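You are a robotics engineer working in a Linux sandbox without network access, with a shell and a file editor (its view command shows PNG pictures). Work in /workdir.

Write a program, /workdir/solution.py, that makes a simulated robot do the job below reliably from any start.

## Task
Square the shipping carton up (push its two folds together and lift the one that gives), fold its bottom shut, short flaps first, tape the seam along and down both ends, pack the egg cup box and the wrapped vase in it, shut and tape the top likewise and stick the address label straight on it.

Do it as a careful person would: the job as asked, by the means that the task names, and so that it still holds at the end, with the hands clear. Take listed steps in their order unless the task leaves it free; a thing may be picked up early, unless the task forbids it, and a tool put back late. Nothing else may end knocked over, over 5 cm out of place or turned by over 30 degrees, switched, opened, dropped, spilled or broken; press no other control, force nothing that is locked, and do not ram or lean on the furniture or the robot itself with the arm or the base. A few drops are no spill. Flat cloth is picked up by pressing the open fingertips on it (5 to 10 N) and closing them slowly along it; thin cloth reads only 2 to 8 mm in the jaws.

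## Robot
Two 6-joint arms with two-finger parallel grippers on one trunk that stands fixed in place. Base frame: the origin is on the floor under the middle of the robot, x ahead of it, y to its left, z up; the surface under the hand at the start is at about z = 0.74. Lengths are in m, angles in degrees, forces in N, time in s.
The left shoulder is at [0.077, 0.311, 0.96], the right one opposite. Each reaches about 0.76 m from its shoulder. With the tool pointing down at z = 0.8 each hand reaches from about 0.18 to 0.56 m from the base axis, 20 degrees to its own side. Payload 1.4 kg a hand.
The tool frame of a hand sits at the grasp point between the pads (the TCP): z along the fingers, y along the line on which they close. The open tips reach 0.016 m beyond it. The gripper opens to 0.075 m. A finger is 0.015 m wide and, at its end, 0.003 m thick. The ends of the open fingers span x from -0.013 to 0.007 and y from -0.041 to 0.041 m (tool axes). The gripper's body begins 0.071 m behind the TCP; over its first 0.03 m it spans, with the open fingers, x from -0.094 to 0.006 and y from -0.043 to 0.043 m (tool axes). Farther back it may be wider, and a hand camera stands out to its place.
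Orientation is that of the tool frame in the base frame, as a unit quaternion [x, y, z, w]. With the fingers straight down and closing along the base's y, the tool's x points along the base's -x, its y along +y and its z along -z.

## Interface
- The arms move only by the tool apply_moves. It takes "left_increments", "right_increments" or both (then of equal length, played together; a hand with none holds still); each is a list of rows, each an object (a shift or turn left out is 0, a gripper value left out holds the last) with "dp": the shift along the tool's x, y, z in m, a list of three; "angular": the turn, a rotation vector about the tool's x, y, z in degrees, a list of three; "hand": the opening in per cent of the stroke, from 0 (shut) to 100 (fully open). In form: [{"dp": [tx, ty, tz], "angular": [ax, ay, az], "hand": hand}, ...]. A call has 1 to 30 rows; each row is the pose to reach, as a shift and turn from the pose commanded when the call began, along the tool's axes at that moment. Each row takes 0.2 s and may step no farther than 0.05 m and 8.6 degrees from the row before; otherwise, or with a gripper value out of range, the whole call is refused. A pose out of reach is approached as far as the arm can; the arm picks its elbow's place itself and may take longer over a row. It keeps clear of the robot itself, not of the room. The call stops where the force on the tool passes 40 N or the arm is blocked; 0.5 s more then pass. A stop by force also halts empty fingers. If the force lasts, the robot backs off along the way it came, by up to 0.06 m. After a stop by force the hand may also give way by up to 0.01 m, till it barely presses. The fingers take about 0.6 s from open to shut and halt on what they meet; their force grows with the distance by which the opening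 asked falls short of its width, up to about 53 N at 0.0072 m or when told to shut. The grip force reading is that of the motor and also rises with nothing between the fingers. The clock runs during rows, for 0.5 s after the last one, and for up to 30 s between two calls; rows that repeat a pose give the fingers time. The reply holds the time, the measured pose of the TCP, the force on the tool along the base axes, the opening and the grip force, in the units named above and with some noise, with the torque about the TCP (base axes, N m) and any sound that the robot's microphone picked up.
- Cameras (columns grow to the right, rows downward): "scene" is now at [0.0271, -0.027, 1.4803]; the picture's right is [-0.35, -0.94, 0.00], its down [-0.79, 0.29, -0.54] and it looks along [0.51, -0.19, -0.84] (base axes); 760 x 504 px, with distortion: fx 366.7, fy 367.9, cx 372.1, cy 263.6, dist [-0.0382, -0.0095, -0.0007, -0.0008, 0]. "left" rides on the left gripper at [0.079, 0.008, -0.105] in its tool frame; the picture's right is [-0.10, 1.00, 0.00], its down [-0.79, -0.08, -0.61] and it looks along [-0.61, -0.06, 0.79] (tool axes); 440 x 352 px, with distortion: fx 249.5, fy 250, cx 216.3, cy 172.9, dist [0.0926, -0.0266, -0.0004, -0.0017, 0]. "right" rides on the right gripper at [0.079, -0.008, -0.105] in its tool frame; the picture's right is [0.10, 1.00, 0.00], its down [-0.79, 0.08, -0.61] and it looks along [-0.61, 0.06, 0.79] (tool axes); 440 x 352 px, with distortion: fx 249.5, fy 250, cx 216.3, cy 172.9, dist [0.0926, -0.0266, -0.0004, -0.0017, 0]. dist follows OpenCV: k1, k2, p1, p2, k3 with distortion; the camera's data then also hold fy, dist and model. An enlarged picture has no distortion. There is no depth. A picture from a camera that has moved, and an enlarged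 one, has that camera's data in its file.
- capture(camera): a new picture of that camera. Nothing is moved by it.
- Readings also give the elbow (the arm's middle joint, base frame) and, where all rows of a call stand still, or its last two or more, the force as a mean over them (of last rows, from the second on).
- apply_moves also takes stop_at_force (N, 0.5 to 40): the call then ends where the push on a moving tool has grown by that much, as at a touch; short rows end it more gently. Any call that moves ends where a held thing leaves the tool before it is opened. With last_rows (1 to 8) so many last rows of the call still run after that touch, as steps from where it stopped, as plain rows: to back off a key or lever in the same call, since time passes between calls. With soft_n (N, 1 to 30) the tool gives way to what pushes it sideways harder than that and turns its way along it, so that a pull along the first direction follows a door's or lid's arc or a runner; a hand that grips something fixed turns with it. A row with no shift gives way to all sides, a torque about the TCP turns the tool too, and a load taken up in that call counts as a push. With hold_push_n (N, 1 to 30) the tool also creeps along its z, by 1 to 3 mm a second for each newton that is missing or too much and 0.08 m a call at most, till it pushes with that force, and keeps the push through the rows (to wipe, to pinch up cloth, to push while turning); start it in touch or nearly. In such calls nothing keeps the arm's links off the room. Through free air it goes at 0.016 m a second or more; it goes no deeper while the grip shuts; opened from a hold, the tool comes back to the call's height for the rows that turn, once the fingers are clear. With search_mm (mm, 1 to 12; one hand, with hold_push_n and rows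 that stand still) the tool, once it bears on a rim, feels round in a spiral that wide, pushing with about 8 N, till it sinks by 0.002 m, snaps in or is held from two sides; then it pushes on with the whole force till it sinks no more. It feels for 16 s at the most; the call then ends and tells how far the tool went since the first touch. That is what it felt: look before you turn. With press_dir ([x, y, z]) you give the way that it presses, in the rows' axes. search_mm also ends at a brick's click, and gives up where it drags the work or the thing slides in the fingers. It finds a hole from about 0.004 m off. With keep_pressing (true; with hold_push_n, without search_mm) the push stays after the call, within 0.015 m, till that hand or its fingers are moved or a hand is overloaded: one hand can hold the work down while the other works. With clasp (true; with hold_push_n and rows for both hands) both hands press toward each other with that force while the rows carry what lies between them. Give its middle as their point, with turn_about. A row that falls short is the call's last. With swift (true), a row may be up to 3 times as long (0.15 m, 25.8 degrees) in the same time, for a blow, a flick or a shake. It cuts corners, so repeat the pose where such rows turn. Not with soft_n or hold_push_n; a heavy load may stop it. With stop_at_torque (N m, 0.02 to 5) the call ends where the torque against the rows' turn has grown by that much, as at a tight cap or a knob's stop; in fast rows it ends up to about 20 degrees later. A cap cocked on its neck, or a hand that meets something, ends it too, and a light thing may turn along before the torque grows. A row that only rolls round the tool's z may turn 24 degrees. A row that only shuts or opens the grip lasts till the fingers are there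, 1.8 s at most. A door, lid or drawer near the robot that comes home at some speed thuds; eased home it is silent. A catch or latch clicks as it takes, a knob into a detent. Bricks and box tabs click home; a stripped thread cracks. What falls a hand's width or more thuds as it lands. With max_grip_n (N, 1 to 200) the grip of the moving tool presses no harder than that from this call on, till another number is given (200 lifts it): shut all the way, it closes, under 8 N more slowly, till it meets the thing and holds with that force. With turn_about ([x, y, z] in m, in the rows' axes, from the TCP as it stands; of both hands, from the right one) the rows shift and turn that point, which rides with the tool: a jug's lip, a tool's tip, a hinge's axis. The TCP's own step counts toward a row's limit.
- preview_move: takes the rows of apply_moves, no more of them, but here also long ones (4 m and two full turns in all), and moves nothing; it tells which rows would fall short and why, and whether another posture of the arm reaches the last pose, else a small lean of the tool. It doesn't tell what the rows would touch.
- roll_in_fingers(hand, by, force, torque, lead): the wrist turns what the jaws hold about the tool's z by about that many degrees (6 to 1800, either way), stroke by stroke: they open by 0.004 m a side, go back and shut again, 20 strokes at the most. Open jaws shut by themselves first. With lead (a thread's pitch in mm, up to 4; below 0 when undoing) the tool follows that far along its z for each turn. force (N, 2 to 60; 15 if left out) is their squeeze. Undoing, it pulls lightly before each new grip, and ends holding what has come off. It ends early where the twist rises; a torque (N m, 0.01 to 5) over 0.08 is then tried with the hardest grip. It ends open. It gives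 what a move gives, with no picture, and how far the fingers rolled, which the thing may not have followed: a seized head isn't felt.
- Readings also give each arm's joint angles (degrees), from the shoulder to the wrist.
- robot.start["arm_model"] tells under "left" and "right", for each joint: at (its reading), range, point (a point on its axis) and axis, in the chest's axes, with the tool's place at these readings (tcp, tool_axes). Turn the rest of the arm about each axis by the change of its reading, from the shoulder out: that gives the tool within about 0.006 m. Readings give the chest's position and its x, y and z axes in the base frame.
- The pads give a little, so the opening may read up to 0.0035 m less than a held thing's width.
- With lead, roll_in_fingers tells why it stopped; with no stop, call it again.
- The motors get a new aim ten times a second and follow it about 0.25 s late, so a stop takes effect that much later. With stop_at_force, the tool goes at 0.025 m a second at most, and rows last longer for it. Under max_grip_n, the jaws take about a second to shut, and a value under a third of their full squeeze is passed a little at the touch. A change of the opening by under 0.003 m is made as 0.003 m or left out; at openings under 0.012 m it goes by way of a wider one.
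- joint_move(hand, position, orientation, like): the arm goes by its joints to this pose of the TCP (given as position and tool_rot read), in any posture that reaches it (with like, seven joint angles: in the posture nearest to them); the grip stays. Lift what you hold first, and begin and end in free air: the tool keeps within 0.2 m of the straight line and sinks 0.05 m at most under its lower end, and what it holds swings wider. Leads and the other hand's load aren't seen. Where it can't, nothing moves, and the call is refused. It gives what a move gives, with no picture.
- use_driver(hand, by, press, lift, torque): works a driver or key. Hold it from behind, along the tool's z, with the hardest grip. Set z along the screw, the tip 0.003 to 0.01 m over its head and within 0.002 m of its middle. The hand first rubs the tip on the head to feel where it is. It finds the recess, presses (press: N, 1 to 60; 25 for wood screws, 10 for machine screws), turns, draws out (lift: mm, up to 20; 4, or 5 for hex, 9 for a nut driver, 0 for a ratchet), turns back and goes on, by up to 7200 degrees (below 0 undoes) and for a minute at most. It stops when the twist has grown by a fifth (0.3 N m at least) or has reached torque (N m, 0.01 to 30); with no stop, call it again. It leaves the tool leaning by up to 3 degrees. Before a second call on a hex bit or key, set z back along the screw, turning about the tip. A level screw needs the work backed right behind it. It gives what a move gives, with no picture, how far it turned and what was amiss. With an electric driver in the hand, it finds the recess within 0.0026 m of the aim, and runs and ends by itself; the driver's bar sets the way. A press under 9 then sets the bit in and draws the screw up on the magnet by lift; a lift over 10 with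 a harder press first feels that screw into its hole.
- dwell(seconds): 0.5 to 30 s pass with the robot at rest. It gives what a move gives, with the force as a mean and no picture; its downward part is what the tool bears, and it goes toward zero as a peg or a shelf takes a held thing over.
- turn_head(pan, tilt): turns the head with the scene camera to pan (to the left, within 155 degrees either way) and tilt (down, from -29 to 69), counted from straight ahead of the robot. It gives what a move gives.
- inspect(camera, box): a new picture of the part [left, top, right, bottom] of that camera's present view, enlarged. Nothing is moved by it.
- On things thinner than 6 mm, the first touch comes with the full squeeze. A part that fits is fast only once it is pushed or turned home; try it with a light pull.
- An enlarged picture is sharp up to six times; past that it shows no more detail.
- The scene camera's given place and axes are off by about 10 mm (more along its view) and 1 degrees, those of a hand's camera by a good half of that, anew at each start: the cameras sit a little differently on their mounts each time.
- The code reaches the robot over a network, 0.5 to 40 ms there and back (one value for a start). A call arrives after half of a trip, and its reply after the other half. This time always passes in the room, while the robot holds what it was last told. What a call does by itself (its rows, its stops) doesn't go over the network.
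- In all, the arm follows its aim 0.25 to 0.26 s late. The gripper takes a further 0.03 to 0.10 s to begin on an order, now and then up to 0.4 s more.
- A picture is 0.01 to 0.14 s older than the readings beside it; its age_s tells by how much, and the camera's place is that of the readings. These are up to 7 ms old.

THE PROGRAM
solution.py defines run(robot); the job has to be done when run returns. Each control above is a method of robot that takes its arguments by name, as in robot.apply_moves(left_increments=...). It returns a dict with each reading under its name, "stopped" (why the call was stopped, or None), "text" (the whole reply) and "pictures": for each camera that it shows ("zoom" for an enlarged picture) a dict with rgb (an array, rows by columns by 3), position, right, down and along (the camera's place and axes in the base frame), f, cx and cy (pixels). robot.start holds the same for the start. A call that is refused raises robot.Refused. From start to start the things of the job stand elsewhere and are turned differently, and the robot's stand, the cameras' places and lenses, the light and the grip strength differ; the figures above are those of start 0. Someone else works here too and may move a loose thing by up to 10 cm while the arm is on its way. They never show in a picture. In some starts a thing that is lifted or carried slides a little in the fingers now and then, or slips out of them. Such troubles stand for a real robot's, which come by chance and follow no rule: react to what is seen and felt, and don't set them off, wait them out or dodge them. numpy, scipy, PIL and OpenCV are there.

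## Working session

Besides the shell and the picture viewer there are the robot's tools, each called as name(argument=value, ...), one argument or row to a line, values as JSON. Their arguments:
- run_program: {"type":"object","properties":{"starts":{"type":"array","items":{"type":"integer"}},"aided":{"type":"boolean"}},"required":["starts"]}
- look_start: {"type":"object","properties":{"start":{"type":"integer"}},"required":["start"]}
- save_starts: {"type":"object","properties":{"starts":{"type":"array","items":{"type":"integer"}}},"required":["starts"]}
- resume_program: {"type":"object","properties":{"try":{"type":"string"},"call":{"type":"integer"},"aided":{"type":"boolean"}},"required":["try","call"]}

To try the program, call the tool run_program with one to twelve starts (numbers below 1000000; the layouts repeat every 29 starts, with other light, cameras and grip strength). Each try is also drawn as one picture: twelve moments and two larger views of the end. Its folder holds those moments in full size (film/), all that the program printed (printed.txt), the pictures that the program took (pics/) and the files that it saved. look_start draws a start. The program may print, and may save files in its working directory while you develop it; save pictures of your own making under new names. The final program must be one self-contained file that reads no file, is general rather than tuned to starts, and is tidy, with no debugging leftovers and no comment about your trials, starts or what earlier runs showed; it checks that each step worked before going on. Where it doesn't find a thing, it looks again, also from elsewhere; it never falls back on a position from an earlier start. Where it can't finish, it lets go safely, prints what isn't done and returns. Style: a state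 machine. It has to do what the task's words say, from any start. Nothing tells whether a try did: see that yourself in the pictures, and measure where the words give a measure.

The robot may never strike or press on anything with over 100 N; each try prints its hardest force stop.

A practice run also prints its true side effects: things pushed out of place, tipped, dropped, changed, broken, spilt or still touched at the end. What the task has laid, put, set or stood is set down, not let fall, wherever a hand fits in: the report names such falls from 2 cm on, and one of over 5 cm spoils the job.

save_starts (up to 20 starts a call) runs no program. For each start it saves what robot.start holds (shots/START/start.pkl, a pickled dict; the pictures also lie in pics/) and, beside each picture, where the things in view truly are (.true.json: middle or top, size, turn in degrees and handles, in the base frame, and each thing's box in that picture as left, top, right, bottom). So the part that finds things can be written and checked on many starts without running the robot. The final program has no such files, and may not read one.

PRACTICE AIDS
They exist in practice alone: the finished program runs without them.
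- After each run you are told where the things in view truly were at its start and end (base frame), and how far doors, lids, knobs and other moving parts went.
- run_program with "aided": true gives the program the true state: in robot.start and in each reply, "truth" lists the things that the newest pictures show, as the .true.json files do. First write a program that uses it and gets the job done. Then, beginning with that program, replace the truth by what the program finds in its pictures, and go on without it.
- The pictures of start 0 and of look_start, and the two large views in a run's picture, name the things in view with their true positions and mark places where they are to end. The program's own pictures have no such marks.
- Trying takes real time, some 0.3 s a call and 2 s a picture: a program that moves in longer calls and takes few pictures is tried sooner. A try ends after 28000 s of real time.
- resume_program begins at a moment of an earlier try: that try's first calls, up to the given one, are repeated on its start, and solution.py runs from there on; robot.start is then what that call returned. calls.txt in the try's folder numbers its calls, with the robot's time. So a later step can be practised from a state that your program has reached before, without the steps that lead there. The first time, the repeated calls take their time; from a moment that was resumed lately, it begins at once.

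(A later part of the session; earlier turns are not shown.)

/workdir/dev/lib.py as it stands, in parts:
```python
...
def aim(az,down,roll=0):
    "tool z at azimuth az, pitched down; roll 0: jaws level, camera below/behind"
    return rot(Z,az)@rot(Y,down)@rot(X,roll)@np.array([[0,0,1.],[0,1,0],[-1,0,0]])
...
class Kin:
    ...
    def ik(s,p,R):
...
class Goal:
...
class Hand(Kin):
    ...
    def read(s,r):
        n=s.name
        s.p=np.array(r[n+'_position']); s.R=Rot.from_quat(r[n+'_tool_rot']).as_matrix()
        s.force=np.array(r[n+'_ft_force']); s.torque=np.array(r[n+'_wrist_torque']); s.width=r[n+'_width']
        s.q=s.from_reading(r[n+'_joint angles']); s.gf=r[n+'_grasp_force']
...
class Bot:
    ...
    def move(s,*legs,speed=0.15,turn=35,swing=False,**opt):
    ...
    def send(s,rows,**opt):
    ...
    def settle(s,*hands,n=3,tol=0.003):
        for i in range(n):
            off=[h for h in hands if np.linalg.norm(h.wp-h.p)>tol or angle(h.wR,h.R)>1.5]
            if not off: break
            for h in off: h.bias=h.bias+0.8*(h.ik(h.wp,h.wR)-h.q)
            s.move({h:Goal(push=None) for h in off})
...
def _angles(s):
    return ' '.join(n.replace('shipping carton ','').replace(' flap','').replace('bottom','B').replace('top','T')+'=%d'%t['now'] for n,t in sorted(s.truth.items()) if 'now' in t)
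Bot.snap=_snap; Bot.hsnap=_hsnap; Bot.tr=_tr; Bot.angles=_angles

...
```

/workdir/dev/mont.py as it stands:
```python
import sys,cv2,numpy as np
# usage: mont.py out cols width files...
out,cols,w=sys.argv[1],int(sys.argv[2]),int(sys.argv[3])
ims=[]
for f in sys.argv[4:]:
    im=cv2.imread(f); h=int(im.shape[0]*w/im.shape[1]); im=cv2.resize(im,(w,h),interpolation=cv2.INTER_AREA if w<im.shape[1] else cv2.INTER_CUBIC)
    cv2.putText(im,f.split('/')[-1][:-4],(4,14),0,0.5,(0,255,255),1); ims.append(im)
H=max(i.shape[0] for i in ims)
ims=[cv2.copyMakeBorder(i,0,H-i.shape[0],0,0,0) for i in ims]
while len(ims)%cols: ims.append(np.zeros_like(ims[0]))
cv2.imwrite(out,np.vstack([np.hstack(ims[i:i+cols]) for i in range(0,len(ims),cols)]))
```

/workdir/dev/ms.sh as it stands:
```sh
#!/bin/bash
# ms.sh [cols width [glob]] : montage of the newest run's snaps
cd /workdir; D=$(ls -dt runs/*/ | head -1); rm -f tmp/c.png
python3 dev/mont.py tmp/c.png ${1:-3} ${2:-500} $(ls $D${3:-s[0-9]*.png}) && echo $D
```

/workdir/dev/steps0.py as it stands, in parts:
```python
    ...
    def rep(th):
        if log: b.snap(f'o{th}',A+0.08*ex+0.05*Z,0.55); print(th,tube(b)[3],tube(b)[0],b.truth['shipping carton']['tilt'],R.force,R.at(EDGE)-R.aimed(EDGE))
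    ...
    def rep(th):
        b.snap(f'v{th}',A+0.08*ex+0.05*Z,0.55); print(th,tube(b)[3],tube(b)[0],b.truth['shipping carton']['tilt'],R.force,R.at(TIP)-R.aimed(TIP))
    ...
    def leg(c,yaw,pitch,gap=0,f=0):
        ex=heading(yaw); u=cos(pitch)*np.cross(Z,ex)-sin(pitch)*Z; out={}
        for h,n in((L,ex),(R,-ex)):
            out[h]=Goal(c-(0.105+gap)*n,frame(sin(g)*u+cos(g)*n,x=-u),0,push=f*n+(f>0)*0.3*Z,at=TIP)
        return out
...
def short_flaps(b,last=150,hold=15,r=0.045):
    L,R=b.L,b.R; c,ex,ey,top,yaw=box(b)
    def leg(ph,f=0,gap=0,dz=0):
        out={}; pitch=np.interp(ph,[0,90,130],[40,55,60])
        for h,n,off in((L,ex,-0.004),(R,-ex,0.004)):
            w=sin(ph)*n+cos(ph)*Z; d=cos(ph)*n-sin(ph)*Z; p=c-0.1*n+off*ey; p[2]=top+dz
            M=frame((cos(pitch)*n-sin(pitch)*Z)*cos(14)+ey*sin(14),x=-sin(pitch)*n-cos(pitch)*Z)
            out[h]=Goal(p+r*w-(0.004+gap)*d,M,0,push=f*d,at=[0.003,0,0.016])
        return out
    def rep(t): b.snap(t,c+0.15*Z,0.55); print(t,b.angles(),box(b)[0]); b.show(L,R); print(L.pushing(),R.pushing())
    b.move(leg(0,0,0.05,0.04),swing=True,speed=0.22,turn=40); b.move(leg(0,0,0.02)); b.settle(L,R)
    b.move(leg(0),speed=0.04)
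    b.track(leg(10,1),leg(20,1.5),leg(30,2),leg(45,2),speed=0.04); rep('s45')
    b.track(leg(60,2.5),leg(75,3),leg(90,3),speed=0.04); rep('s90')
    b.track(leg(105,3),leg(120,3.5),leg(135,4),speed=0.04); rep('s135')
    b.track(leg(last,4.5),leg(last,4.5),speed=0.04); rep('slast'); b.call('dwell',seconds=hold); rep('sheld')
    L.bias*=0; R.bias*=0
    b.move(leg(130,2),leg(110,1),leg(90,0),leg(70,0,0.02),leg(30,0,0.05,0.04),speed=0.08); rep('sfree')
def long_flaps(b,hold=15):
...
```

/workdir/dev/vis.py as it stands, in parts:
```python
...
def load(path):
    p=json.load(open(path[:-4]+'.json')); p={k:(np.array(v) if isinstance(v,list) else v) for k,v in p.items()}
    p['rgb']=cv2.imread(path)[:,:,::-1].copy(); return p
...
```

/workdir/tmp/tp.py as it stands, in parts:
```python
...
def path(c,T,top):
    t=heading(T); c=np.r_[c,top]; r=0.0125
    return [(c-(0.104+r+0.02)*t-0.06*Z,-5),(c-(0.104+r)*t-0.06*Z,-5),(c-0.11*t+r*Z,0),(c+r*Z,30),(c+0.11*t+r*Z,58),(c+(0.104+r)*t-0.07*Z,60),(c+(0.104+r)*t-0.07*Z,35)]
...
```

resume_program(
  try="042_start0",
  call=173,
  aided=true,
)

```text
start 0: the program ran to its end; ended at 404 s after 29 calls; force stops 0; side effects: parcel gun is still touched; picture: runs/043_start0/film.png
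truly, at the start (base frame, m): shipping carton middle [0.418, -0.008, 0.742], turned -100.0 degrees; egg cup box middle [0.435, 0.176, 0.763], turned -57.0 degrees; shipping carton inside top [0.372, 0.001, 0.813], turned -100.0 degrees; wrapped vase middle [0.605, 0.137, 0.762], turned 7.0 degrees; address label middle [0.317, -0.351, 0.815], turned -76.0 degrees; shipping carton back bottom flap middle [0.305, -0.129, 0.751], turned to 0.0 degrees (shut 90.0, open 0.0); shipping carton back wall middle [0.393, -0.146, 0.751], turned to 178.0 degrees (shut 90.0, open 0.0); shipping carton front bottom flap middle [0.331, 0.008, 0.742], turned to 0.0 degrees (shut 90.0, open 0.0); shipping carton left bottom flap middle [0.34, 0.037, 0.748], turned to 0.0 degrees (shut 90.0, open 0.0); shipping carton back top flap middle [0.48, -0.162, 0.751], turned to 0.0 degrees (shut 90.0, open 0.0); label feeder middle [0.342, -0.344, 0.777], turned -76.0 degrees; shipping carton left wall middle [0.424, 0.022, 0.748], turned to 2.0 degrees (shut 90.0, open 0.0); shipping carton front top flap middle [0.506, -0.024, 0.742], turned to 0.0 degrees (shut 90.0, open 0.0); shipping carton left top flap middle [0.507, 0.006, 0.748], turned to 0.0 degrees (shut 90.0, open 0.0); red tape gun middle [0.593, -0.413, 0.769], turned 114.0 degrees
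truly, at the end (base frame, m): shipping carton middle [0.276, -0.013, 0.864], turned -77.0 degrees; egg cup box middle [0.322, 0.5, 0.763], turned -35.0 degrees; shipping carton inside top [0.346, 0.004, 0.911], turned -77.0 degrees; wrapped vase middle [0.516, 0.472, 0.762], turned 25.0 degrees; address label middle [0.317, -0.351, 0.815], turned -76.0 degrees; red tape gun middle [0.566, -0.424, 0.903], turned 117.0 degrees; shipping carton left wall middle [0.324, 0.1, 0.864], turned to 87.2 degrees (shut 90.0, open 0.0); shipping carton left bottom flap middle [0.331, 0.065, 0.913], turned to 90.9 degrees (shut 90.0, open 0.0); label feeder middle [0.342, -0.344, 0.777], turned -76.0 degrees; shipping carton left top flap middle [0.324, 0.1, 0.779], turned to -0.0 degrees (shut 90.0, open 0.0); shipping carton back bottom flap middle [0.417, 0.013, 0.953], turned to 1.5 degrees (shut 90.0, open 0.0); shipping carton back wall middle [0.418, 0.014, 0.864], turned to 92.8 degrees (shut 90.0, open 0.0); shipping carton front bottom flap middle [0.276, -0.013, 0.953], turned to -1.3 degrees (shut 90.0, open 0.0); shipping carton back top flap middle [0.418, 0.014, 0.775], turned to -1.2 degrees (shut 90.0, open 0.0); shipping carton right bottom flap middle [0.364, -0.064, 0.913], turned to 89.8 degrees (shut 90.0, open 0.0); shipping carton front top flap middle [0.278, -0.012, 0.775], turned to 1.7 degrees (shut 90.0, open 0.0)
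truly, parts that move: shipping carton back bottom flap turns from 90 (shut) to 0 (open) degrees: 0 at the start, -3.3 to 8.8 on the way, 1.5 at the end; shipping carton back wall turns from 90 (shut) to 0 (open) degrees: 178 at the start, 92.8 to 178 on the way, 92.8 at the end; shipping carton front bottom flap turns from 90 (shut) to 0 (open) degrees: 0 at the start, -3.6 to 0.4 on the way, -1.3 at the end; shipping carton left bottom flap turns from 90 (shut) to 0 (open) degrees: 0 at the start, 0 to 149.9 on the way, 90.9 at the end; shipping carton back top flap turns from 90 (shut) to 0 (open) degrees: 0 at the start, -2 to 0.5 on the way, -1.2 at the end; shipping carton left wall turns from 90 (shut) to 0 (open) degrees: 2 at the start, 2 to 87.2 on the way, 87.2 at the end; shipping carton front top flap turns from 90 (shut) to 0 (open) degrees: 0 at the start, 0 to 4.6 on the way, 1.7 at the end; shipping carton left top flap turns from 90 (shut) to 0 (open) degrees: 0 at the start, 0 to 0 on the way, -0 at the end
l45 back B=5 back T=-1 back wall=92 front B=-1 front T=2 left B=92 left T=0 left wall=87 right B=92 right T=0 right wall=87 [0.372  0.0085 0.74  ]
[184] l [0.452 0.032 0.971] d [0 1 2] [0 0 0] F [2.1 0.4 5.9] w 0.0
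[184] r [ 0.371 -0.004  0.961] d [-2 -4 -8] [-1  1  0] F [-1.6 -1.3 -1.1] w 0.0
[ 0.2294  0.2564 -3.1812] [ 0.972   0.013  -2.4657]
l90 back B=4 back T=-1 back wall=92 front B=-1 front T=2 left B=91 left T=0 left wall=87 right B=90 right T=0 right wall=87 [0.3515 0.     0.74  ]
[188] l [0.442 0.027 0.95 ] d [ 7 -2 12] [-1 -2  0] F [-0.3  3.9 14.2] w 0.0
[188] r [0.381 0.    0.931] d [-9 -2 -7] [-1  2  0] F [-1.6 -1.3 -0.8] w 0.0
[  0.8857  -2.5827 -10.5785] [ 0.7811  0.6861 -2.7607]
lheld back B=4 back T=-1 back wall=92 front B=-1 front T=2 left B=90 left T=0 left wall=87 right B=89 right T=0 right wall=87 [0.3515 0.     0.74  ]
[191] l [0.442 0.027 0.949] d [ 7 -2 13] [-1 -3  0] F [-0.6  3.6 17.4] w 0.0
[191] r [ 0.374 -0.006  0.916] d [-16  -8 -20] [-4  5  0] F [-0.7 -0.7  0.3] w 0.0
[  1.2543  -2.9773 -13.568 ] [ 0.9152  0.9008 -3.5889]
lfree back B=1 back T=-1 back wall=92 front B=-1 front T=1 left B=90 left T=0 left wall=87 right B=89 right T=0 right wall=87 [0.347  0.0005 0.74  ]
[194] l [0.475 0.187 1.016] d [4 4 0] [1 0 1] F [-2.   0.6  0. ] w 0.0
[194] r [ 0.36  -0.157  1.02 ] d [ 6 -6  4] [ 1 -1 -2] F [-1.2  0.6 -0.1] w 0.0
[-0.1158 -1.0511 -0.4396] [-0.039   1.4711 -2.7941]
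CHECKPOINT longs call 194
[199] r [ 0.648 -0.46   0.768] d [5 2 8] [ 1 -2  0] F [-6.1  1.3  3.9] w 0.0522
[200] r [ 0.649 -0.46   0.767] d [7 3 7] [ 1 -1  0] F [-4.8  0.8  3. ] w 0.0389
[201] r [ 0.618 -0.473  0.904] d [  0   0 -26] [1 1 0] F [ 0.7  0.6 -5.7] w 0.0389
CHECKPOINT gun call 202
```

```bash
cd /workdir; dev/ms.sh 3 560
```

```text
runs/043_start0/
```

View /workdir/tmp/c.png

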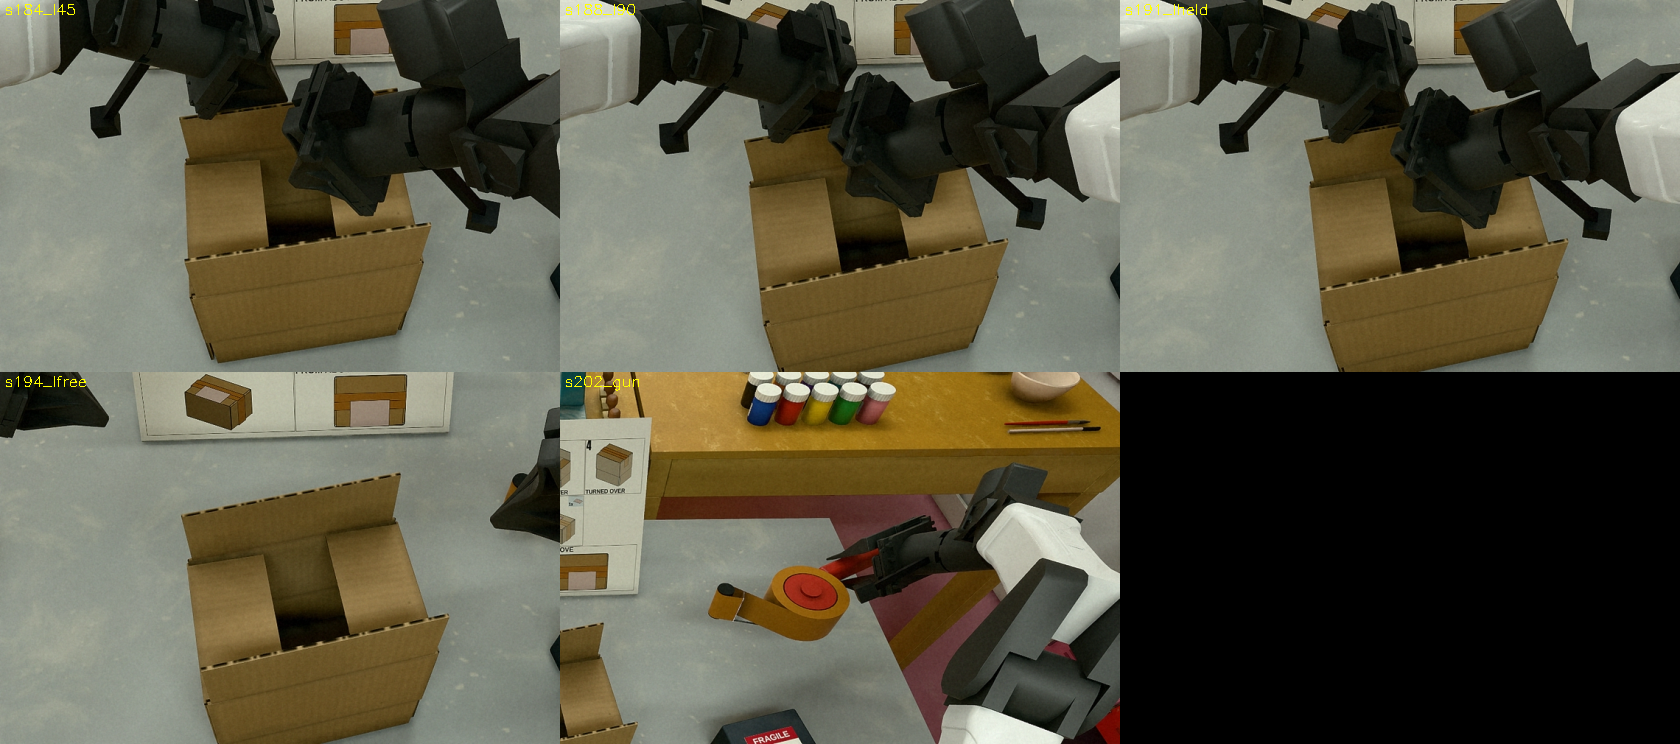

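```bash
cd /workdir; python3 - <<'E'
s=open('/workdir/dev/steps0.py').read()
s=s.replace("""b.move(leg(0,0,0.02)); b.settle(L,R)
    b.move(leg(0),speed=0.04)
    b.track(leg(10,1.5),leg(20,2.5),leg(30,3),leg(45,3.5),speed=0.04); rep('l45')""","""rep('la'); b.move(leg(0,0,0.02)); b.settle(L,R); rep('lb')
    b.move(leg(0),speed=0.04); rep('lc')
    b.track(leg(10,1.5),leg(20,2.5),leg(30,3),speed=0.04,each=lambda:rep('lt')); return""")
open('/workdir/dev/steps0.py','w').write(s)
s=open('/workdir/dev/lib.py').read()
s=s.replace("""if 'now' in t)
Bot.snap""","""if 'now' in t and any(k in n for k in s.mem.get('watch',('bottom','left wall'))))
Bot.snap""")
open('/workdir/dev/lib.py','w').write(s)
E
cat > dev/exp.py <<'E'
from lib import *
from steps0 import *
def run(robot):
    b=Bot(robot,'/workdir/runs/042_start0/shorts.state'); L,R=b.L,b.R
    long_flaps(b)
E
```

```text
(no output)
```

resume_program(
  try="042_start0",
  call=173,
  aided=true,
)

```text
start 0: the program ran to its end; ended at 363 s after 15 calls; force stops 0; side effects: pot carton back bottom is still touched; picture: runs/044_start0/film.png
truly, at the start (base frame, m): shipping carton middle [0.418, -0.008, 0.742], turned -100.0 degrees; egg cup box middle [0.435, 0.176, 0.763], turned -57.0 degrees; shipping carton inside top [0.372, 0.001, 0.813], turned -100.0 degrees; wrapped vase middle [0.605, 0.137, 0.762], turned 7.0 degrees; address label middle [0.317, -0.351, 0.815], turned -76.0 degrees; shipping carton back bottom flap middle [0.305, -0.129, 0.751], turned to 0.0 degrees (shut 90.0, open 0.0); shipping carton back wall middle [0.393, -0.146, 0.751], turned to 178.0 degrees (shut 90.0, open 0.0); shipping carton front bottom flap middle [0.331, 0.008, 0.742], turned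 to 0.0 degrees (shut 90.0, open 0.0); shipping carton left bottom flap middle [0.34, 0.037, 0.748], turned to 0.0 degrees (shut 90.0, open 0.0); shipping carton back top flap middle [0.48, -0.162, 0.751], turned to 0.0 degrees (shut 90.0, open 0.0); label feeder middle [0.342, -0.344, 0.777], turned -76.0 degrees; shipping carton left wall middle [0.424, 0.022, 0.748], turned to 2.0 degrees (shut 90.0, open 0.0); shipping carton front top flap middle [0.506, -0.024, 0.742], turned to 0.0 degrees (shut 90.0, open 0.0); shipping carton left top flap middle [0.507, 0.006, 0.748], turned to 0.0 degrees (shut 90.0, open 0.0); red tape gun middle [0.593, -0.413, 0.769], turned 114.0 degrees
truly, at the end (base frame, m): shipping carton middle [0.321, 0.009, 0.864], turned -84.0 degrees; egg cup box middle [0.322, 0.5, 0.763], turned -35.0 degrees; shipping carton inside top [0.392, 0.016, 0.911], turned -84.0 degrees; wrapped vase middle [0.516, 0.472, 0.762], turned 25.0 degrees; address label middle [0.317, -0.351, 0.815], turned -76.0 degrees; shipping carton back bottom flap middle [0.461, 0.017, 0.953], turned to 5.7 degrees (shut 90.0, open 0.0); shipping carton front bottom flap middle [0.32, 0.009, 0.953], turned to -1.4 degrees (shut 90.0, open 0.0); shipping carton right bottom flap middle [0.401, -0.053, 0.913], turned to 89.8 degrees (shut 90.0, open 0.0); shipping carton left bottom flap middle [0.385, 0.079, 0.912], turned to 91.9 degrees (shut 90.0, open 0.0); shipping carton back wall middle [0.464, 0.017, 0.864], turned to 92.8 degrees (shut 90.0, open 0.0); shipping carton right wall middle [0.403, -0.088, 0.864], turned to 87.2 degrees (shut 90.0, open 0.0); shipping carton left wall middle [0.383, 0.115, 0.864], turned to 87.2 degrees (shut 90.0, open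 0.0); shipping carton front top flap middle [0.322, 0.01, 0.775], turned to 2.4 degrees (shut 90.0, open 0.0); shipping carton back top flap middle [0.465, 0.017, 0.775], turned to -0.8 degrees (shut 90.0, open 0.0); shipping carton right top flap middle [0.403, -0.088, 0.779], turned to -0.0 degrees (shut 90.0, open 0.0); shipping carton left top flap middle [0.383, 0.115, 0.779], turned to -0.0 degrees (shut 90.0, open 0.0)
truly, parts that move: shipping carton back bottom flap turns from 90 (shut) to 0 (open) degrees: 0 at the start, -1.4 to 5.7 on the way, 5.7 at the end; shipping carton back wall turns from 90 (shut) to 0 (open) degrees: 178 at the start, 92.8 to 178 on the way, 92.8 at the end; shipping carton front bottom flap turns from 90 (shut) to 0 (open) degrees: 0 at the start, -1.5 to 0 on the way, -1.4 at the end; shipping carton left bottom flap turns from 90 (shut) to 0 (open) degrees: 0 at the start, 0 to 95.5 on the way, 91.9 at the end; shipping carton back top flap turns from 90 (shut) to 0 (open) degrees: 0 at the start, -0.8 to 0.5 on the way, -0.8 at the end; shipping carton left wall turns from 90 (shut) to 0 (open) degrees: 2 at the start, 2 to 87.2 on the way, 87.2 at the end; shipping carton front top flap turns from 90 (shut) to 0 (open) degrees: 0 at the start, 0 to 2.4 on the way, 2.4 at the end; shipping carton left top flap turns from 90 (shut) to 0 (open) degrees: 0 at the start, 0 to 0 on the way, -0 at the end
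la back B=-1 front B=-1 left B=95 left wall=87 right B=96 [0.416  0.0155 0.74  ]
[175] l [0.52  0.037 1.031] d [1 0 1] [ 0 -1  0] F [-3.4  0.9 -1. ] w 0.0
[175] r [ 0.299 -0.009  1.026] d [-7 -4 -4] [0 1 2] F [1.3 0.7 0.9] w 0.0
[-0.6464 -0.1403 -0.0376] [ 1.7673 -0.0786 -1.0206]
lb back B=1 front B=-1 left B=95 left wall=87 right B=95 [0.41   0.0145 0.74  ]
[180] l [0.508 0.035 0.981] d [-1  0  1] [0 0 0] F [ 0.4 -0.2 -1.7] w 0.0
[180] r [ 0.318 -0.003  0.981] d [2 2 1] [ 1 -1  0] F [-1.5 -1.5 -0.5] w 0.0
[-1.2027  4.6645  2.376 ] [-0.4289 -3.2957  0.1202]
lc back B=1 front B=-1 left B=95 left wall=87 right B=95 [0.41   0.0145 0.74  ]
[182] l [0.491 0.035 0.99 ] d [ 2  0 10] [ 0 -1  0] F [ 3.  -0.4  0.3] w 0.0
[182] r [0.346 0.003 0.996] d [10  6 16] [ 2 -3  0] F [-1.7 -0.9 -0.5] w 0.0
[-0.0877  2.3355  1.0045] [-0.148  -0.4184 -2.0019]
lt back B=1 front B=-1 left B=94 left wall=87 right B=94 [0.4025 0.0135 0.74  ]
[184] l [0.479 0.03  0.987] d [-1 -3  6] [-1  0 -1] F [ 2.8 -0.4  1.1] w 0.0
[184] r [ 0.353 -0.002  0.987] d [8 1 6] [ 0 -2  0] F [-1.1 -1.3 -0.1] w 0.0
[-0.9582  2.3874  0.492 ] [ 1.0144  0.1335 -2.0742]
lt back B=3 front B=-1 left B=91 left wall=87 right B=91 [0.393  0.0135 0.74  ]
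[186] l [0.467 0.03  0.986] d [-4 -2  7] [-1  0 -1] F [ 3.3 -1.8  2.8] w 0.0
[186] r [ 0.358 -0.004  0.978] d [ 5 -3 -1] [ 0 -1 -1] F [-1.  -1.3 -1.8] w 0.0
[-0.7078  1.3691 -1.5355] [ 1.0105 -0.3735 -2.1202]
lt back B=5 front B=-1 left B=91 left wall=87 right B=89 [0.393  0.0135 0.74  ]
[188] l [0.464 0.03  0.985] d [ 0 -2  9] [-1 -1 -1] F [4.1 1.2 4.8] w 0.0
[188] r [ 0.363 -0.004  0.974] d [ 1 -3 -2] [-1  0  0] F [-3.  -1.8 -0.6] w 0.0
[-0.4177  0.5482 -3.4887] [ 1.1235  0.1072 -2.5457]
```

```bash
cd /workdir; dev/ms.sh 3 560
```

```text
runs/044_start0/
```

View /workdir/tmp/c.png

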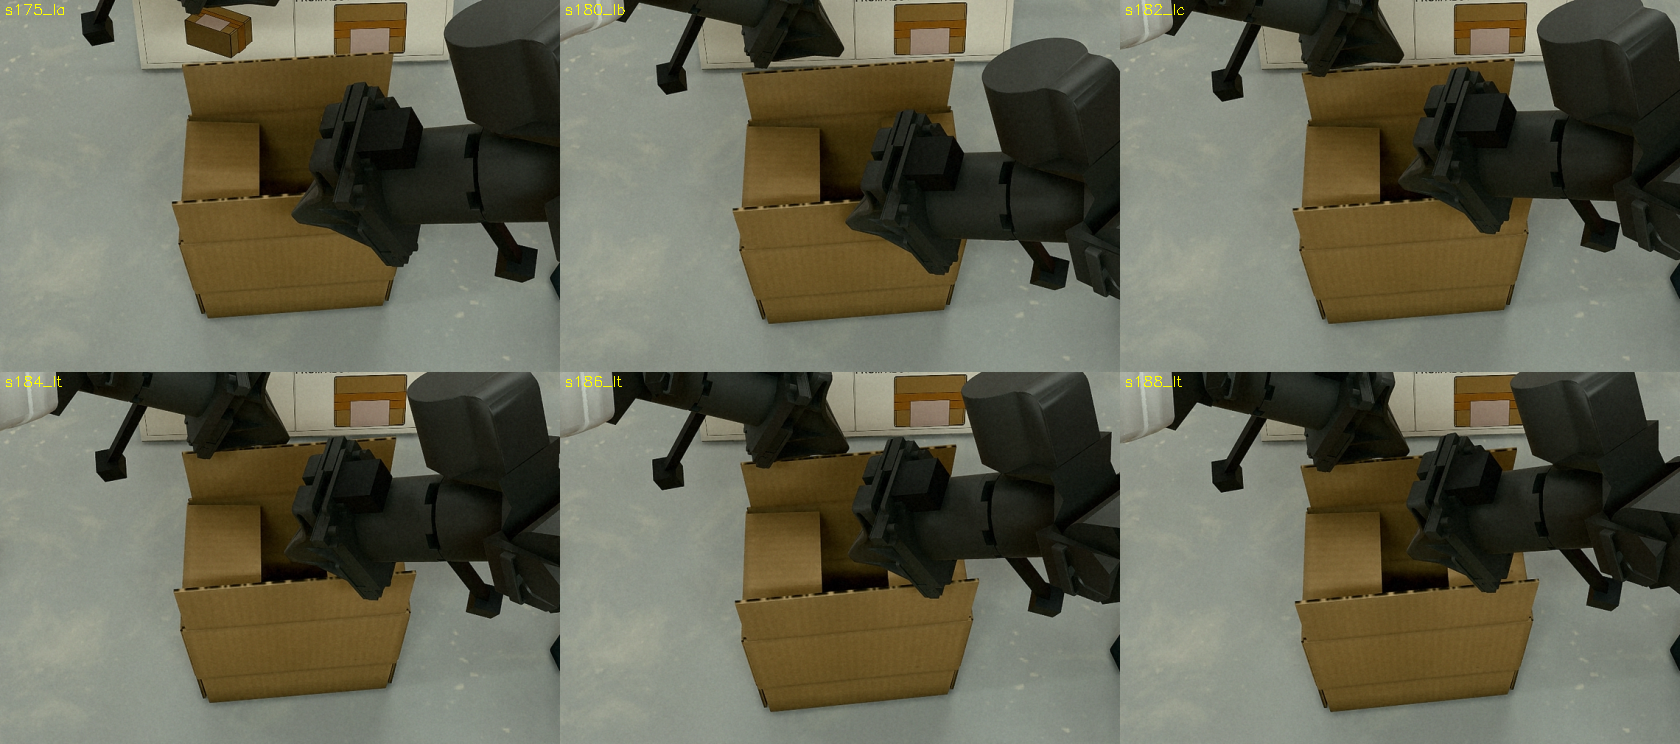

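```bash
cd /workdir; cat > tmp/fr.py <<'E'
import sys; sys.path.insert(0,'dev')
from lib import *
rows=[json.loads(l) for l in open('tmp/fric.log')]
print(len(rows))
import collections
for grp in ('start0','other'):
  for hand in('left','right'):
    D=[r for r in rows if r[1]==hand and (r[0].endswith('start0')==(grp=='start0'))]
    D=list({(tuple(np.round(r[2],2))):r for r in D}.values())
    if not D: continue
    c=np.array([r[2] for r in D]); q=np.array([r[3] for r in D]); w=np.array([r[4] for r in D]); lag=c-q
    print(grp,hand,len(D))
    for j in range(6):
        print(j,' '.join('%s: %s'%(s,np.round(np.percentile(lag[w[:,j]*s>0.99,j],[10,25,50,75,90]),2)) for s in(1,-1)))
E
python3 tmp/fr.py
```

```text
520
start0 left 222
0 1: [-0.06  0.14  0.31  0.43  0.51] -1: [-0.47 -0.3  -0.1   0.14  0.4 ]
1 1: [0.33 0.58 0.82 1.18 1.64] -1: [-1.78 -1.63 -1.41 -1.22 -0.95]
2 1: [-1.12 -0.68 -0.01  0.43  0.79] -1: [-1.48 -1.15 -0.81 -0.64 -0.52]
3 1: [0.6  0.78 1.16 1.44 1.93] -1: [-2.15 -1.3  -0.78  0.09  0.86]
4 1: [0.19 0.5  0.88 1.24 1.76] -1: [-1.35 -1.01 -0.81 -0.48  0.02]
5 1: [0.49 0.64 0.91 1.13 1.53] -1: [-1.26 -0.93 -0.42  0.32  0.87]
start0 right 245
0 1: [-0.59  0.1   0.36  0.5   0.8 ] -1: [-0.57 -0.42 -0.24  0.11  0.35]
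1 1: [-1.04 -0.08  0.52  0.96  1.31] -1: [-1.85 -1.44 -1.15 -0.69  0.01]
2 1: [-1.79 -0.66 -0.13  0.48  0.73] -1: [-2.27 -1.94 -0.63 -0.18  0.79]
3 1: [-1.02  0.52  1.69  2.32  2.8 ] -1: [-1.92 -1.04  0.14  1.87  2.74]
4 1: [-0.78 -0.48 -0.2   0.57  1.45] -1: [-2.45 -2.14 -1.6  -0.15  0.52]
5 1: [-1.83 -0.59  0.18  0.79  1.3 ] -1: [-1.8  -1.44 -1.03 -0.65 -0.17]
```

```bash
cd /workdir; cat > dev/exp.py <<'E'
from lib import *
def run(robot):
    b=Bot(robot); L,R=b.L,b.R; log=[]
    def cmd(ds,tag):
        b.send({h:[(q0[h]+d,None) for d in ds] for h in(L,R)})
        for h in(L,R): log.append([tag,h.name,k,h.ik(h.cp,h.cR).tolist(),h.q.tolist(),h.ik(h.p,h.R).tolist(),h.force.tolist(),q0[h].tolist()])
    for k,(p,az,dn) in enumerate([([0.35,0.3,0.98],0,70),([0.5,0.12,1.05],-75,30),([0.62,0.25,1.0],-10,20)]):
        b.move({L:Goal(p,aim(az,dn)),R:Goal(np.array(p)*[1,-1,1],aim(-az,dn))},swing=True)
        q0={h:h.ik(h.wp,h.wR) for h in(L,R)}
        for d in [-4,4,3.5,3,2.5,2,1.5,1,0.5,0,-1,-2,-4,-3.5,-3,-2.5,-2,-1.5,-1,-0.5,0,1,2,4]: cmd([d],'step')
        cmd([4]*10,'wait')
        for s in(4,-4):
            cmd([s,s],'pre'); cmd([0],'plain'); cmd([s,s],'pre'); cmd([0,-1.6,-1.6,1.3,1.3,-1,-1,0.7,0.7,-0.4,-0.4,0],'dither')
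    json.dump(log,open('log.json','w'))
E
python3 dev/dry.py
```

```text
dry ok
```

run_program(
  starts=[0,1],
)

```text
start 0: the program ran to its end; ended at 117 s after 102 calls; force stops 0; side effects: none; picture: runs/045_start0/film.png
truly, at the start (base frame, m): shipping carton middle [0.418, -0.008, 0.742], turned -100.0 degrees; egg cup box middle [0.435, 0.176, 0.763], turned -57.0 degrees; shipping carton inside top [0.372, 0.001, 0.813], turned -100.0 degrees; wrapped vase middle [0.605, 0.137, 0.762], turned 7.0 degrees; address label middle [0.317, -0.351, 0.815], turned -76.0 degrees; shipping carton back bottom flap middle [0.305, -0.129, 0.751], turned to 0.0 degrees (shut 90.0, open 0.0); shipping carton back wall middle [0.393, -0.146, 0.751], turned to 178.0 degrees (shut 90.0, open 0.0); shipping carton front bottom flap middle [0.331, 0.008, 0.742], turned to 0.0 degrees (shut 90.0, open 0.0); shipping carton left bottom flap middle [0.34, 0.037, 0.748], turned to 0.0 degrees (shut 90.0, open 0.0); shipping carton back top flap middle [0.48, -0.162, 0.751], turned to 0.0 degrees (shut 90.0, open 0.0); label feeder middle [0.342, -0.344, 0.777], turned -76.0 degrees; shipping carton left wall middle [0.424, 0.022, 0.748], turned to 2.0 degrees (shut 90.0, open 0.0); shipping carton front top flap middle [0.506, -0.024, 0.742], turned to 0.0 degrees (shut 90.0, open 0.0); shipping carton left top flap middle [0.507, 0.006, 0.748], turned to 0.0 degrees (shut 90.0, open 0.0); red tape gun middle [0.593, -0.413, 0.769], turned 114.0 degrees
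truly, at the end (base frame, m): shipping carton middle [0.418, -0.008, 0.742], turned -100.0 degrees; egg cup box middle [0.435, 0.176, 0.763], turned -57.0 degrees; shipping carton inside top [0.372, 0.001, 0.813], turned -100.0 degrees; wrapped vase middle [0.605, 0.137, 0.762], turned 7.0 degrees; address label middle [0.317, -0.351, 0.815], turned -76.0 degrees; red tape gun middle [0.593, -0.413, 0.769], turned 114.0 degrees; shipping carton back top flap middle [0.48, -0.162, 0.751], turned to 0.0 degrees (shut 90.0, open 0.0); leaflet middle [0.8, 0.016, 0.873], turned -88.0 degrees; shipping carton back wall middle [0.393, -0.146, 0.751], turned to 178.0 degrees (shut 90.0, open 0.0); shipping carton front top flap middle [0.506, -0.024, 0.742], turned to 0.0 degrees (shut 90.0, open 0.0); label feeder middle [0.342, -0.344, 0.777], turned -76.0 degrees; shipping carton left top flap middle [0.507, 0.006, 0.748], turned to 0.0 degrees (shut 90.0, open 0.0); shipping carton left wall middle [0.424, 0.022, 0.748], turned to 2.0 degrees (shut 90.0, open 0.0); shipping carton back bottom flap middle [0.305, -0.129, 0.751], turned to 0.0 degrees (shut 90.0, open 0.0); shipping carton left bottom flap middle [0.34, 0.037, 0.748], turned to 0.0 degrees (shut 90.0, open 0.0)
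truly, parts that move: shipping carton back bottom flap turns from 90 (shut) to 0 (open) degrees: 0 at the start, 0 to 0 on the way, 0 at the end; shipping carton back wall turns from 90 (shut) to 0 (open) degrees: 178 at the start, 178 to 178 on the way, 178 at the end; shipping carton front bottom flap turns from 90 (shut) to 0 (open) degrees: 0 at the start, 0 to 0 on the way, 0 at the end; shipping carton left bottom flap turns from 90 (shut) to 0 (open) degrees: 0 at the start, 0 to 0 on the way, 0 at the end; shipping carton back top flap turns from 90 (shut) to 0 (open) degrees: 0 at the start, 0 to 0 on the way, 0 at the end; shipping carton left wall turns from 90 (shut) to 0 (open) degrees: 2 at the start, 2 to 2 on the way, 2 at the end; shipping carton front top flap turns from 90 (shut) to 0 (open) degrees: 0 at the start, 0 to 0 on the way, 0 at the end; shipping carton left top flap turns from 90 (shut) to 0 (open) degrees: 0 at the start, 0 to 0 on the way, 0 at the end

start 1: the program ran to its end; ended at 117 s after 102 calls; force stops 0; side effects: none; picture: runs/045_start1/film.png
truly, at the start (base frame, m): egg cup box middle [0.329, 0.2, 0.763], turned 35.0 degrees; shipping carton inside top [0.465, 0.061, 0.813], turned -89.0 degrees; wrapped vase middle [0.553, 0.219, 0.762], turned -168.0 degrees; address label middle [0.431, -0.307, 0.815], turned -94.0 degrees; shipping carton back bottom flap middle [0.426, -0.08, 0.751], turned to 0.0 degrees (shut 90.0, open 0.0); shipping carton left bottom flap middle [0.427, 0.091, 0.748], turned to 0.0 degrees (shut 90.0, open 0.0); shipping carton front bottom flap middle [0.423, 0.06, 0.742], turned to 0.0 degrees (shut 90.0, open 0.0); shipping carton back wall middle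 [0.514, -0.078, 0.751], turned to 178.0 degrees (shut 90.0, open 0.0); shipping carton left wall middle [0.512, 0.092, 0.748], turned to 2.0 degrees (shut 90.0, open 0.0); label feeder middle [0.457, -0.309, 0.777], turned -94.0 degrees; shipping carton back top flap middle [0.603, -0.077, 0.751], turned to 0.0 degrees (shut 90.0, open 0.0); shipping carton front top flap middle [0.601, 0.063, 0.742], turned to 0.0 degrees (shut 90.0, open 0.0); shipping carton left top flap middle [0.597, 0.093, 0.748], turned to 0.0 degrees (shut 90.0, open 0.0)
truly, at the end (base frame, m): egg cup box middle [0.329, 0.2, 0.763], turned 35.0 degrees; shipping carton inside top [0.465, 0.061, 0.813], turned -89.0 degrees; wrapped vase middle [0.553, 0.219, 0.762], turned -168.0 degrees; address label middle [0.431, -0.307, 0.815], turned -94.0 degrees; red tape gun middle [0.722, -0.343, 0.769], turned 99.0 degrees; label feeder middle [0.457, -0.309, 0.777], turned -94.0 degrees; leaflet middle [0.769, 0.068, 0.873], turned -82.0 degrees; shipping carton left top flap middle [0.597, 0.093, 0.748], turned to 0.0 degrees (shut 90.0, open 0.0); shipping carton back top flap middle [0.603, -0.077, 0.751], turned to 0.0 degrees (shut 90.0, open 0.0); shipping carton left wall middle [0.512, 0.092, 0.748], turned to 2.0 degrees (shut 90.0, open 0.0); shipping carton front top flap middle [0.601, 0.063, 0.742], turned to 0.0 degrees (shut 90.0, open 0.0); shipping carton back wall middle [0.514, -0.078, 0.751], turned to 178.0 degrees (shut 90.0, open 0.0); shipping carton left bottom flap middle [0.427, 0.091, 0.748], turned to 0.0 degrees (shut 90.0, open 0.0); shipping carton back bottom flap middle [0.426, -0.08, 0.751], turned to 0.0 degrees (shut 90.0, open 0.0); shipping carton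 front bottom flap middle [0.423, 0.06, 0.742], turned to 0.0 degrees (shut 90.0, open 0.0)
truly, parts that move: shipping carton back bottom flap turns from 90 (shut) to 0 (open) degrees: 0 at the start, 0 to 0 on the way, 0 at the end; shipping carton left bottom flap turns from 90 (shut) to 0 (open) degrees: 0 at the start, 0 to 0 on the way, 0 at the end; shipping carton front bottom flap turns from 90 (shut) to 0 (open) degrees: 0 at the start, 0 to 0 on the way, 0 at the end; shipping carton back wall turns from 90 (shut) to 0 (open) degrees: 178 at the start, 178 to 178 on the way, 178 at the end; shipping carton left wall turns from 90 (shut) to 0 (open) degrees: 2 at the start, 2 to 2 on the way, 2 at the end; shipping carton back top flap turns from 90 (shut) to 0 (open) degrees: 0 at the start, 0 to 0 on the way, 0 at the end; shipping carton front top flap turns from 90 (shut) to 0 (open) degrees: 0 at the start, 0 to 0 on the way, 0 at the end; shipping carton left top flap turns from 90 (shut) to 0 (open) degrees: 0 at the start, 0 to 0 on the way, 0 at the end
```

```bash
cd /workdir; cat > tmp/fr.py <<'E'
import sys; sys.path.insert(0,'dev')
from lib import *
np.set_printoptions(precision=2)
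for run in('045_start0','045_start1'):
  log=json.load(open(f'runs/{run}/log.json'))
  for hand in('left','right'):
    for k in range(3):
      D=[r for r in log if r[1]==hand and r[2]==k]; S=[r for r in D if r[0]=='step']
      lag=np.array([np.array(r[3])-r[5] for r in S])
      up=lag[[1,23]].mean(0); dn=lag[[11,12]].mean(0)
      di=[np.array(r[3])-r[5] for r in D if r[0]=='dither']
      print(run[-1],hand[0],k,'f',(up-dn)/2,'load',(up+dn)/2,'dith',di[0]-(up+dn)/2,di[1]-(up+dn)/2)
      if run[-1]=='0' and hand=='left' and k==1:
        for r in D: print('   ',r[0],np.array(r[3])-r[7],np.array(r[5])-r[7],r[6])
E
python3 tmp/fr.py
```

```text
0 l 0 f [0.29 0.66 0.62 0.83 0.75 0.91] load [-0.11 -0.18  0.11 -0.37  0.16 -0.08] dith [ 0.36 -0.06  0.4  -0.21 -0.2   0.08] [ 0.03  0.05 -0.16  0.13  0.08  0.15]
0 l 1 f [0.28 0.98 0.99 0.66 0.87 0.73] load [-0.05 -0.5   0.42 -0.36  0.07 -0.02] dith [ 0.1   0.36 -0.26  0.45 -0.03  0.17] [ 0.    0.28 -0.93  0.33 -0.19  0.26]
    step [-4. -4. -4. -4. -4. -4.] [-3.93 -2.89 -2.7  -3.1  -2.81 -2.89] [-1.1, 0.1, -0.5]
    step [4. 4. 4. 4. 4. 4.] [3.6  3.53 2.68 3.48 3.12 3.  ] [0.2, 0.5, 0.4]
    step [3.5 3.5 3.5 3.5 3.5 3.5] [3.42 3.43 3.05 3.45 3.17 3.05] [0.5, 0.5, 1.1]
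    step [3. 3. 3. 3. 3. 3.] [3.19 3.51 2.82 3.59 3.24 3.01] [-0.7, 0.7, -0.1]
    step [2.5 2.5 2.5 2.5 2.5 2.5] [2.74 3.5  2.77 3.43 3.14 2.79] [-0.4, 0.8, -0.6]
    step [2. 2. 2. 2. 2. 2.] [2.16 3.33 2.07 3.13 2.91 2.45] [-0.7, 0.1, -0.8]
    step [1.5 1.5 1.5 1.5 1.5 1.5] [1.6  3.2  1.89 2.35 2.82 1.95] [-0.1, 0.2, -1.4]
    step [1. 1. 1. 1. 1. 1.] [1.16 2.84 1.3  2.08 1.9  1.55] [0.6, 0.3, -1.2]
    step [0.5 0.5 0.5 0.5 0.5 0.5] [0.73 2.35 1.3  1.31 1.32 0.99] [-0.3, -0.8, -1.5]
    step [0. 0. 0. 0. 0. 0.] [ 0.23  2.06 -0.19  1.03  0.94  0.61] [0.1, -0.6, -0.5]
    step [-1. -1. -1. -1. -1. -1.] [-0.83  0.75 -0.44 -0.25  0.06 -0.31] [0.6, 0.8, -0.5]
    step [-2. -2. -2. -2. -2. -2.] [-1.67 -0.36 -1.49 -1.21 -1.32 -1.47] [-0.7, 0.1, -1.5]
    step [-4. -4. -4. -4. -4. -4.] [-3.67 -2.67 -3.38 -2.74 -3.08 -3.02] [-0.6, -0.4, -0.3]
    step [-3.5 -3.5 -3.5 -3.5 -3.5 -3.5] [-3.42 -2.72 -3.33 -3.2  -3.1  -3.34] [1.1, -0.3, 0.3]
    step [-3. -3. -3. -3. -3. -3.] [-3.12 -2.77 -3.22 -3.24 -3.06 -3.2 ] [-0.1, -0.1, 0.1]
    step [-2.5 -2.5 -2.5 -2.5 -2.5 -2.5] [-2.77 -2.71 -3.21 -3.05 -2.97 -2.94] [0.4, -1.1, -0.6]
    step [-2. -2. -2. -2. -2. -2.] [-2.29 -2.68 -3.23 -2.68 -2.83 -2.83] [-0.1, 0.4, 0.7]
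    step [-1.5 -1.5 -1.5 -1.5 -1.5 -1.5] [-1.79 -2.4  -2.48 -2.17 -2.2  -2.06] [-0.8, 0.3, 0.7]
    step [-1. -1. -1. -1. -1. -1.] [-1.25 -1.68 -2.35 -1.52 -1.88 -1.81] [0.3, -0.3, 0.6]
    step [-0.5 -0.5 -0.5 -0.5 -0.5 -0.5] [-0.9  -1.17 -1.81 -1.22 -1.22 -1.31] [-0.5, 0.3, 0.8]
    step [0. 0. 0. 0. 0. 0.] [-0.08 -0.5  -1.69 -0.16 -0.95 -0.52] [-0.1, -0.1, 0.8]
    step [1. 1. 1. 1. 1. 1.] [ 0.77  0.24 -0.    0.27  0.09 -0.05] [-0.6, -0.3, 0.4]
    step [2. 2. 2. 2. 2. 2.] [1.87 1.23 0.87 1.45 0.87 1.35] [-0.8, 0.0, 1.0]
    step [4. 4. 4. 4. 4. 4.] [3.92 3.51 2.5  3.92 3.   3.58] [1.3, 0.4, 1.3]
    wait [4. 4. 4. 4. 4. 4.] [3.91 3.59 2.57 4.16 3.06 3.59] [0.4, -0.2, 1.5]
    pre [4. 4. 4. 4. 4. 4.] [3.91 3.57 2.62 4.12 3.06 3.59] [1.1, -0.2, 0.4]
    plain [0. 0. 0. 0. 0. 0.] [0.34 1.59 0.25 1.33 0.63 0.94] [-0.5, 0.2, -0.7]
    pre [4. 4. 4. 4. 4. 4.] [3.85 3.42 2.72 3.67 3.36 3.3 ] [0.7, -0.3, 0.9]
    dither [0. 0. 0. 0. 0. 0.] [-0.06  0.14 -0.17 -0.09 -0.04 -0.15] [-0.7, 0.9, -0.3]
    pre [-4. -4. -4. -4. -4. -4.] [-3.79 -2.94 -3.69 -3.01 -3.06 -3.44] [-0.4, -0.6, -0.9]
    plain [0. 0. 0. 0. 0. 0.] [-0.06 -0.65 -0.96 -0.73 -0.82 -1.11] [-0.1, -0.1, 0.0]
    pre [-4. -4. -4. -4. -4. -4.] [-3.98 -2.5  -4.09 -2.7  -3.09 -3.15] [-1.5, -0.9, -0.4]
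    dither [0. 0. 0. 0. 0. 0.] [ 0.04  0.23  0.51  0.03  0.12 -0.24] [0.1, 0.1, 0.2]
0 l 2 f [0.21 1.12 0.82 0.87 0.63 0.79] load [ 0.08 -0.21 -0.06 -0.2  -0.03  0.17] dith [ 0.05 -0.12 -0.27  0.1  -0.03 -0.04] [-0.06 -0.13 -0.12 -0.04 -0.16  0.05]
0 r 0 f [0.04 0.64 0.82 0.83 0.87 0.75] load [ 0.04  0.04 -0.22 -0.14  0.01 -0.02] dith [-0.07 -0.14  0.21  0.17 -0.11 -0.03] [-0.3  -0.59  0.49  0.11 -0.06 -0.13]
0 r 1 f [0.11 1.1  0.72 0.84 1.04 0.81] load [ 0.12  0.01 -0.49  0.2   0.11 -0.08] dith [-0.14 -0.43  0.94 -0.51  0.13  0.3 ] [-0.13 -0.36  0.37 -0.39  0.11  0.13]
0 r 2 f [0.29 1.13 0.74 1.01 0.43 0.81] load [ 0.15 -0.4   0.1  -0.05 -0.1   0.12] dith [-0.15  0.6  -0.4   0.21  0.22 -0.09] [-0.25  0.12 -0.25  0.13  0.07 -0.16]
1 l 0 f [0.33 0.8  0.54 0.79 0.6  0.84] load [-0.04 -0.14 -0.06 -0.08  0.18  0.1 ] dith [ 0.02  0.11  0.03  0.06 -0.04 -0.21] [ 0.08  0.14 -0.05 -0.   -0.12  0.19]
1 l 1 f [0.12 1.18 0.55 0.92 1.03 0.91] load [ 0.06 -0.07 -0.21 -0.05 -0.1   0.02] dith [-0.01 -0.04  0.35  0.13  0.14  0.11] [ 0.06 -0.05 -0.2   0.51 -0.05  0.28]
1 l 2 f [0.18 1.05 0.88 0.84 0.61 0.85] load [ 0.07 -0.26 -0.08 -0.13 -0.08  0.16] dith [-0.18  0.27  0.   -0.3   0.18 -0.01] [-0.16  0.01 -0.24  0.1   0.07 -0.07]
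1 r 0 f [0.34 0.83 0.71 0.74 0.76 0.79] load [-0.04 -0.03 -0.13 -0.11  0.1   0.04] dith [-0.03 -0.48  0.16  0.04  0.03 -0.09] [ 0.09 -0.68  0.52 -0.12 -0.16  0.23]
1 r 1 f [0.19 1.23 0.7  0.86 1.1  0.7 ] load [ 0.11 -0.42  0.23 -0.35  0.07  0.23] dith [ 0.08  0.24 -0.18  0.12  0.01 -0.1 ] [-0.11 -0.31  0.26  0.25  0.05  0.01]
1 r 2 f [0.09 1.24 0.78 0.9  0.94 0.7 ] load [ 0.12 -0.15 -0.17 -0.21 -0.04  0.06] dith [-0.13  0.29 -0.22  0.11 -0.07 -0.07] [-0.3  -0.08  0.03 -0.01  0.34 -0.08]
```

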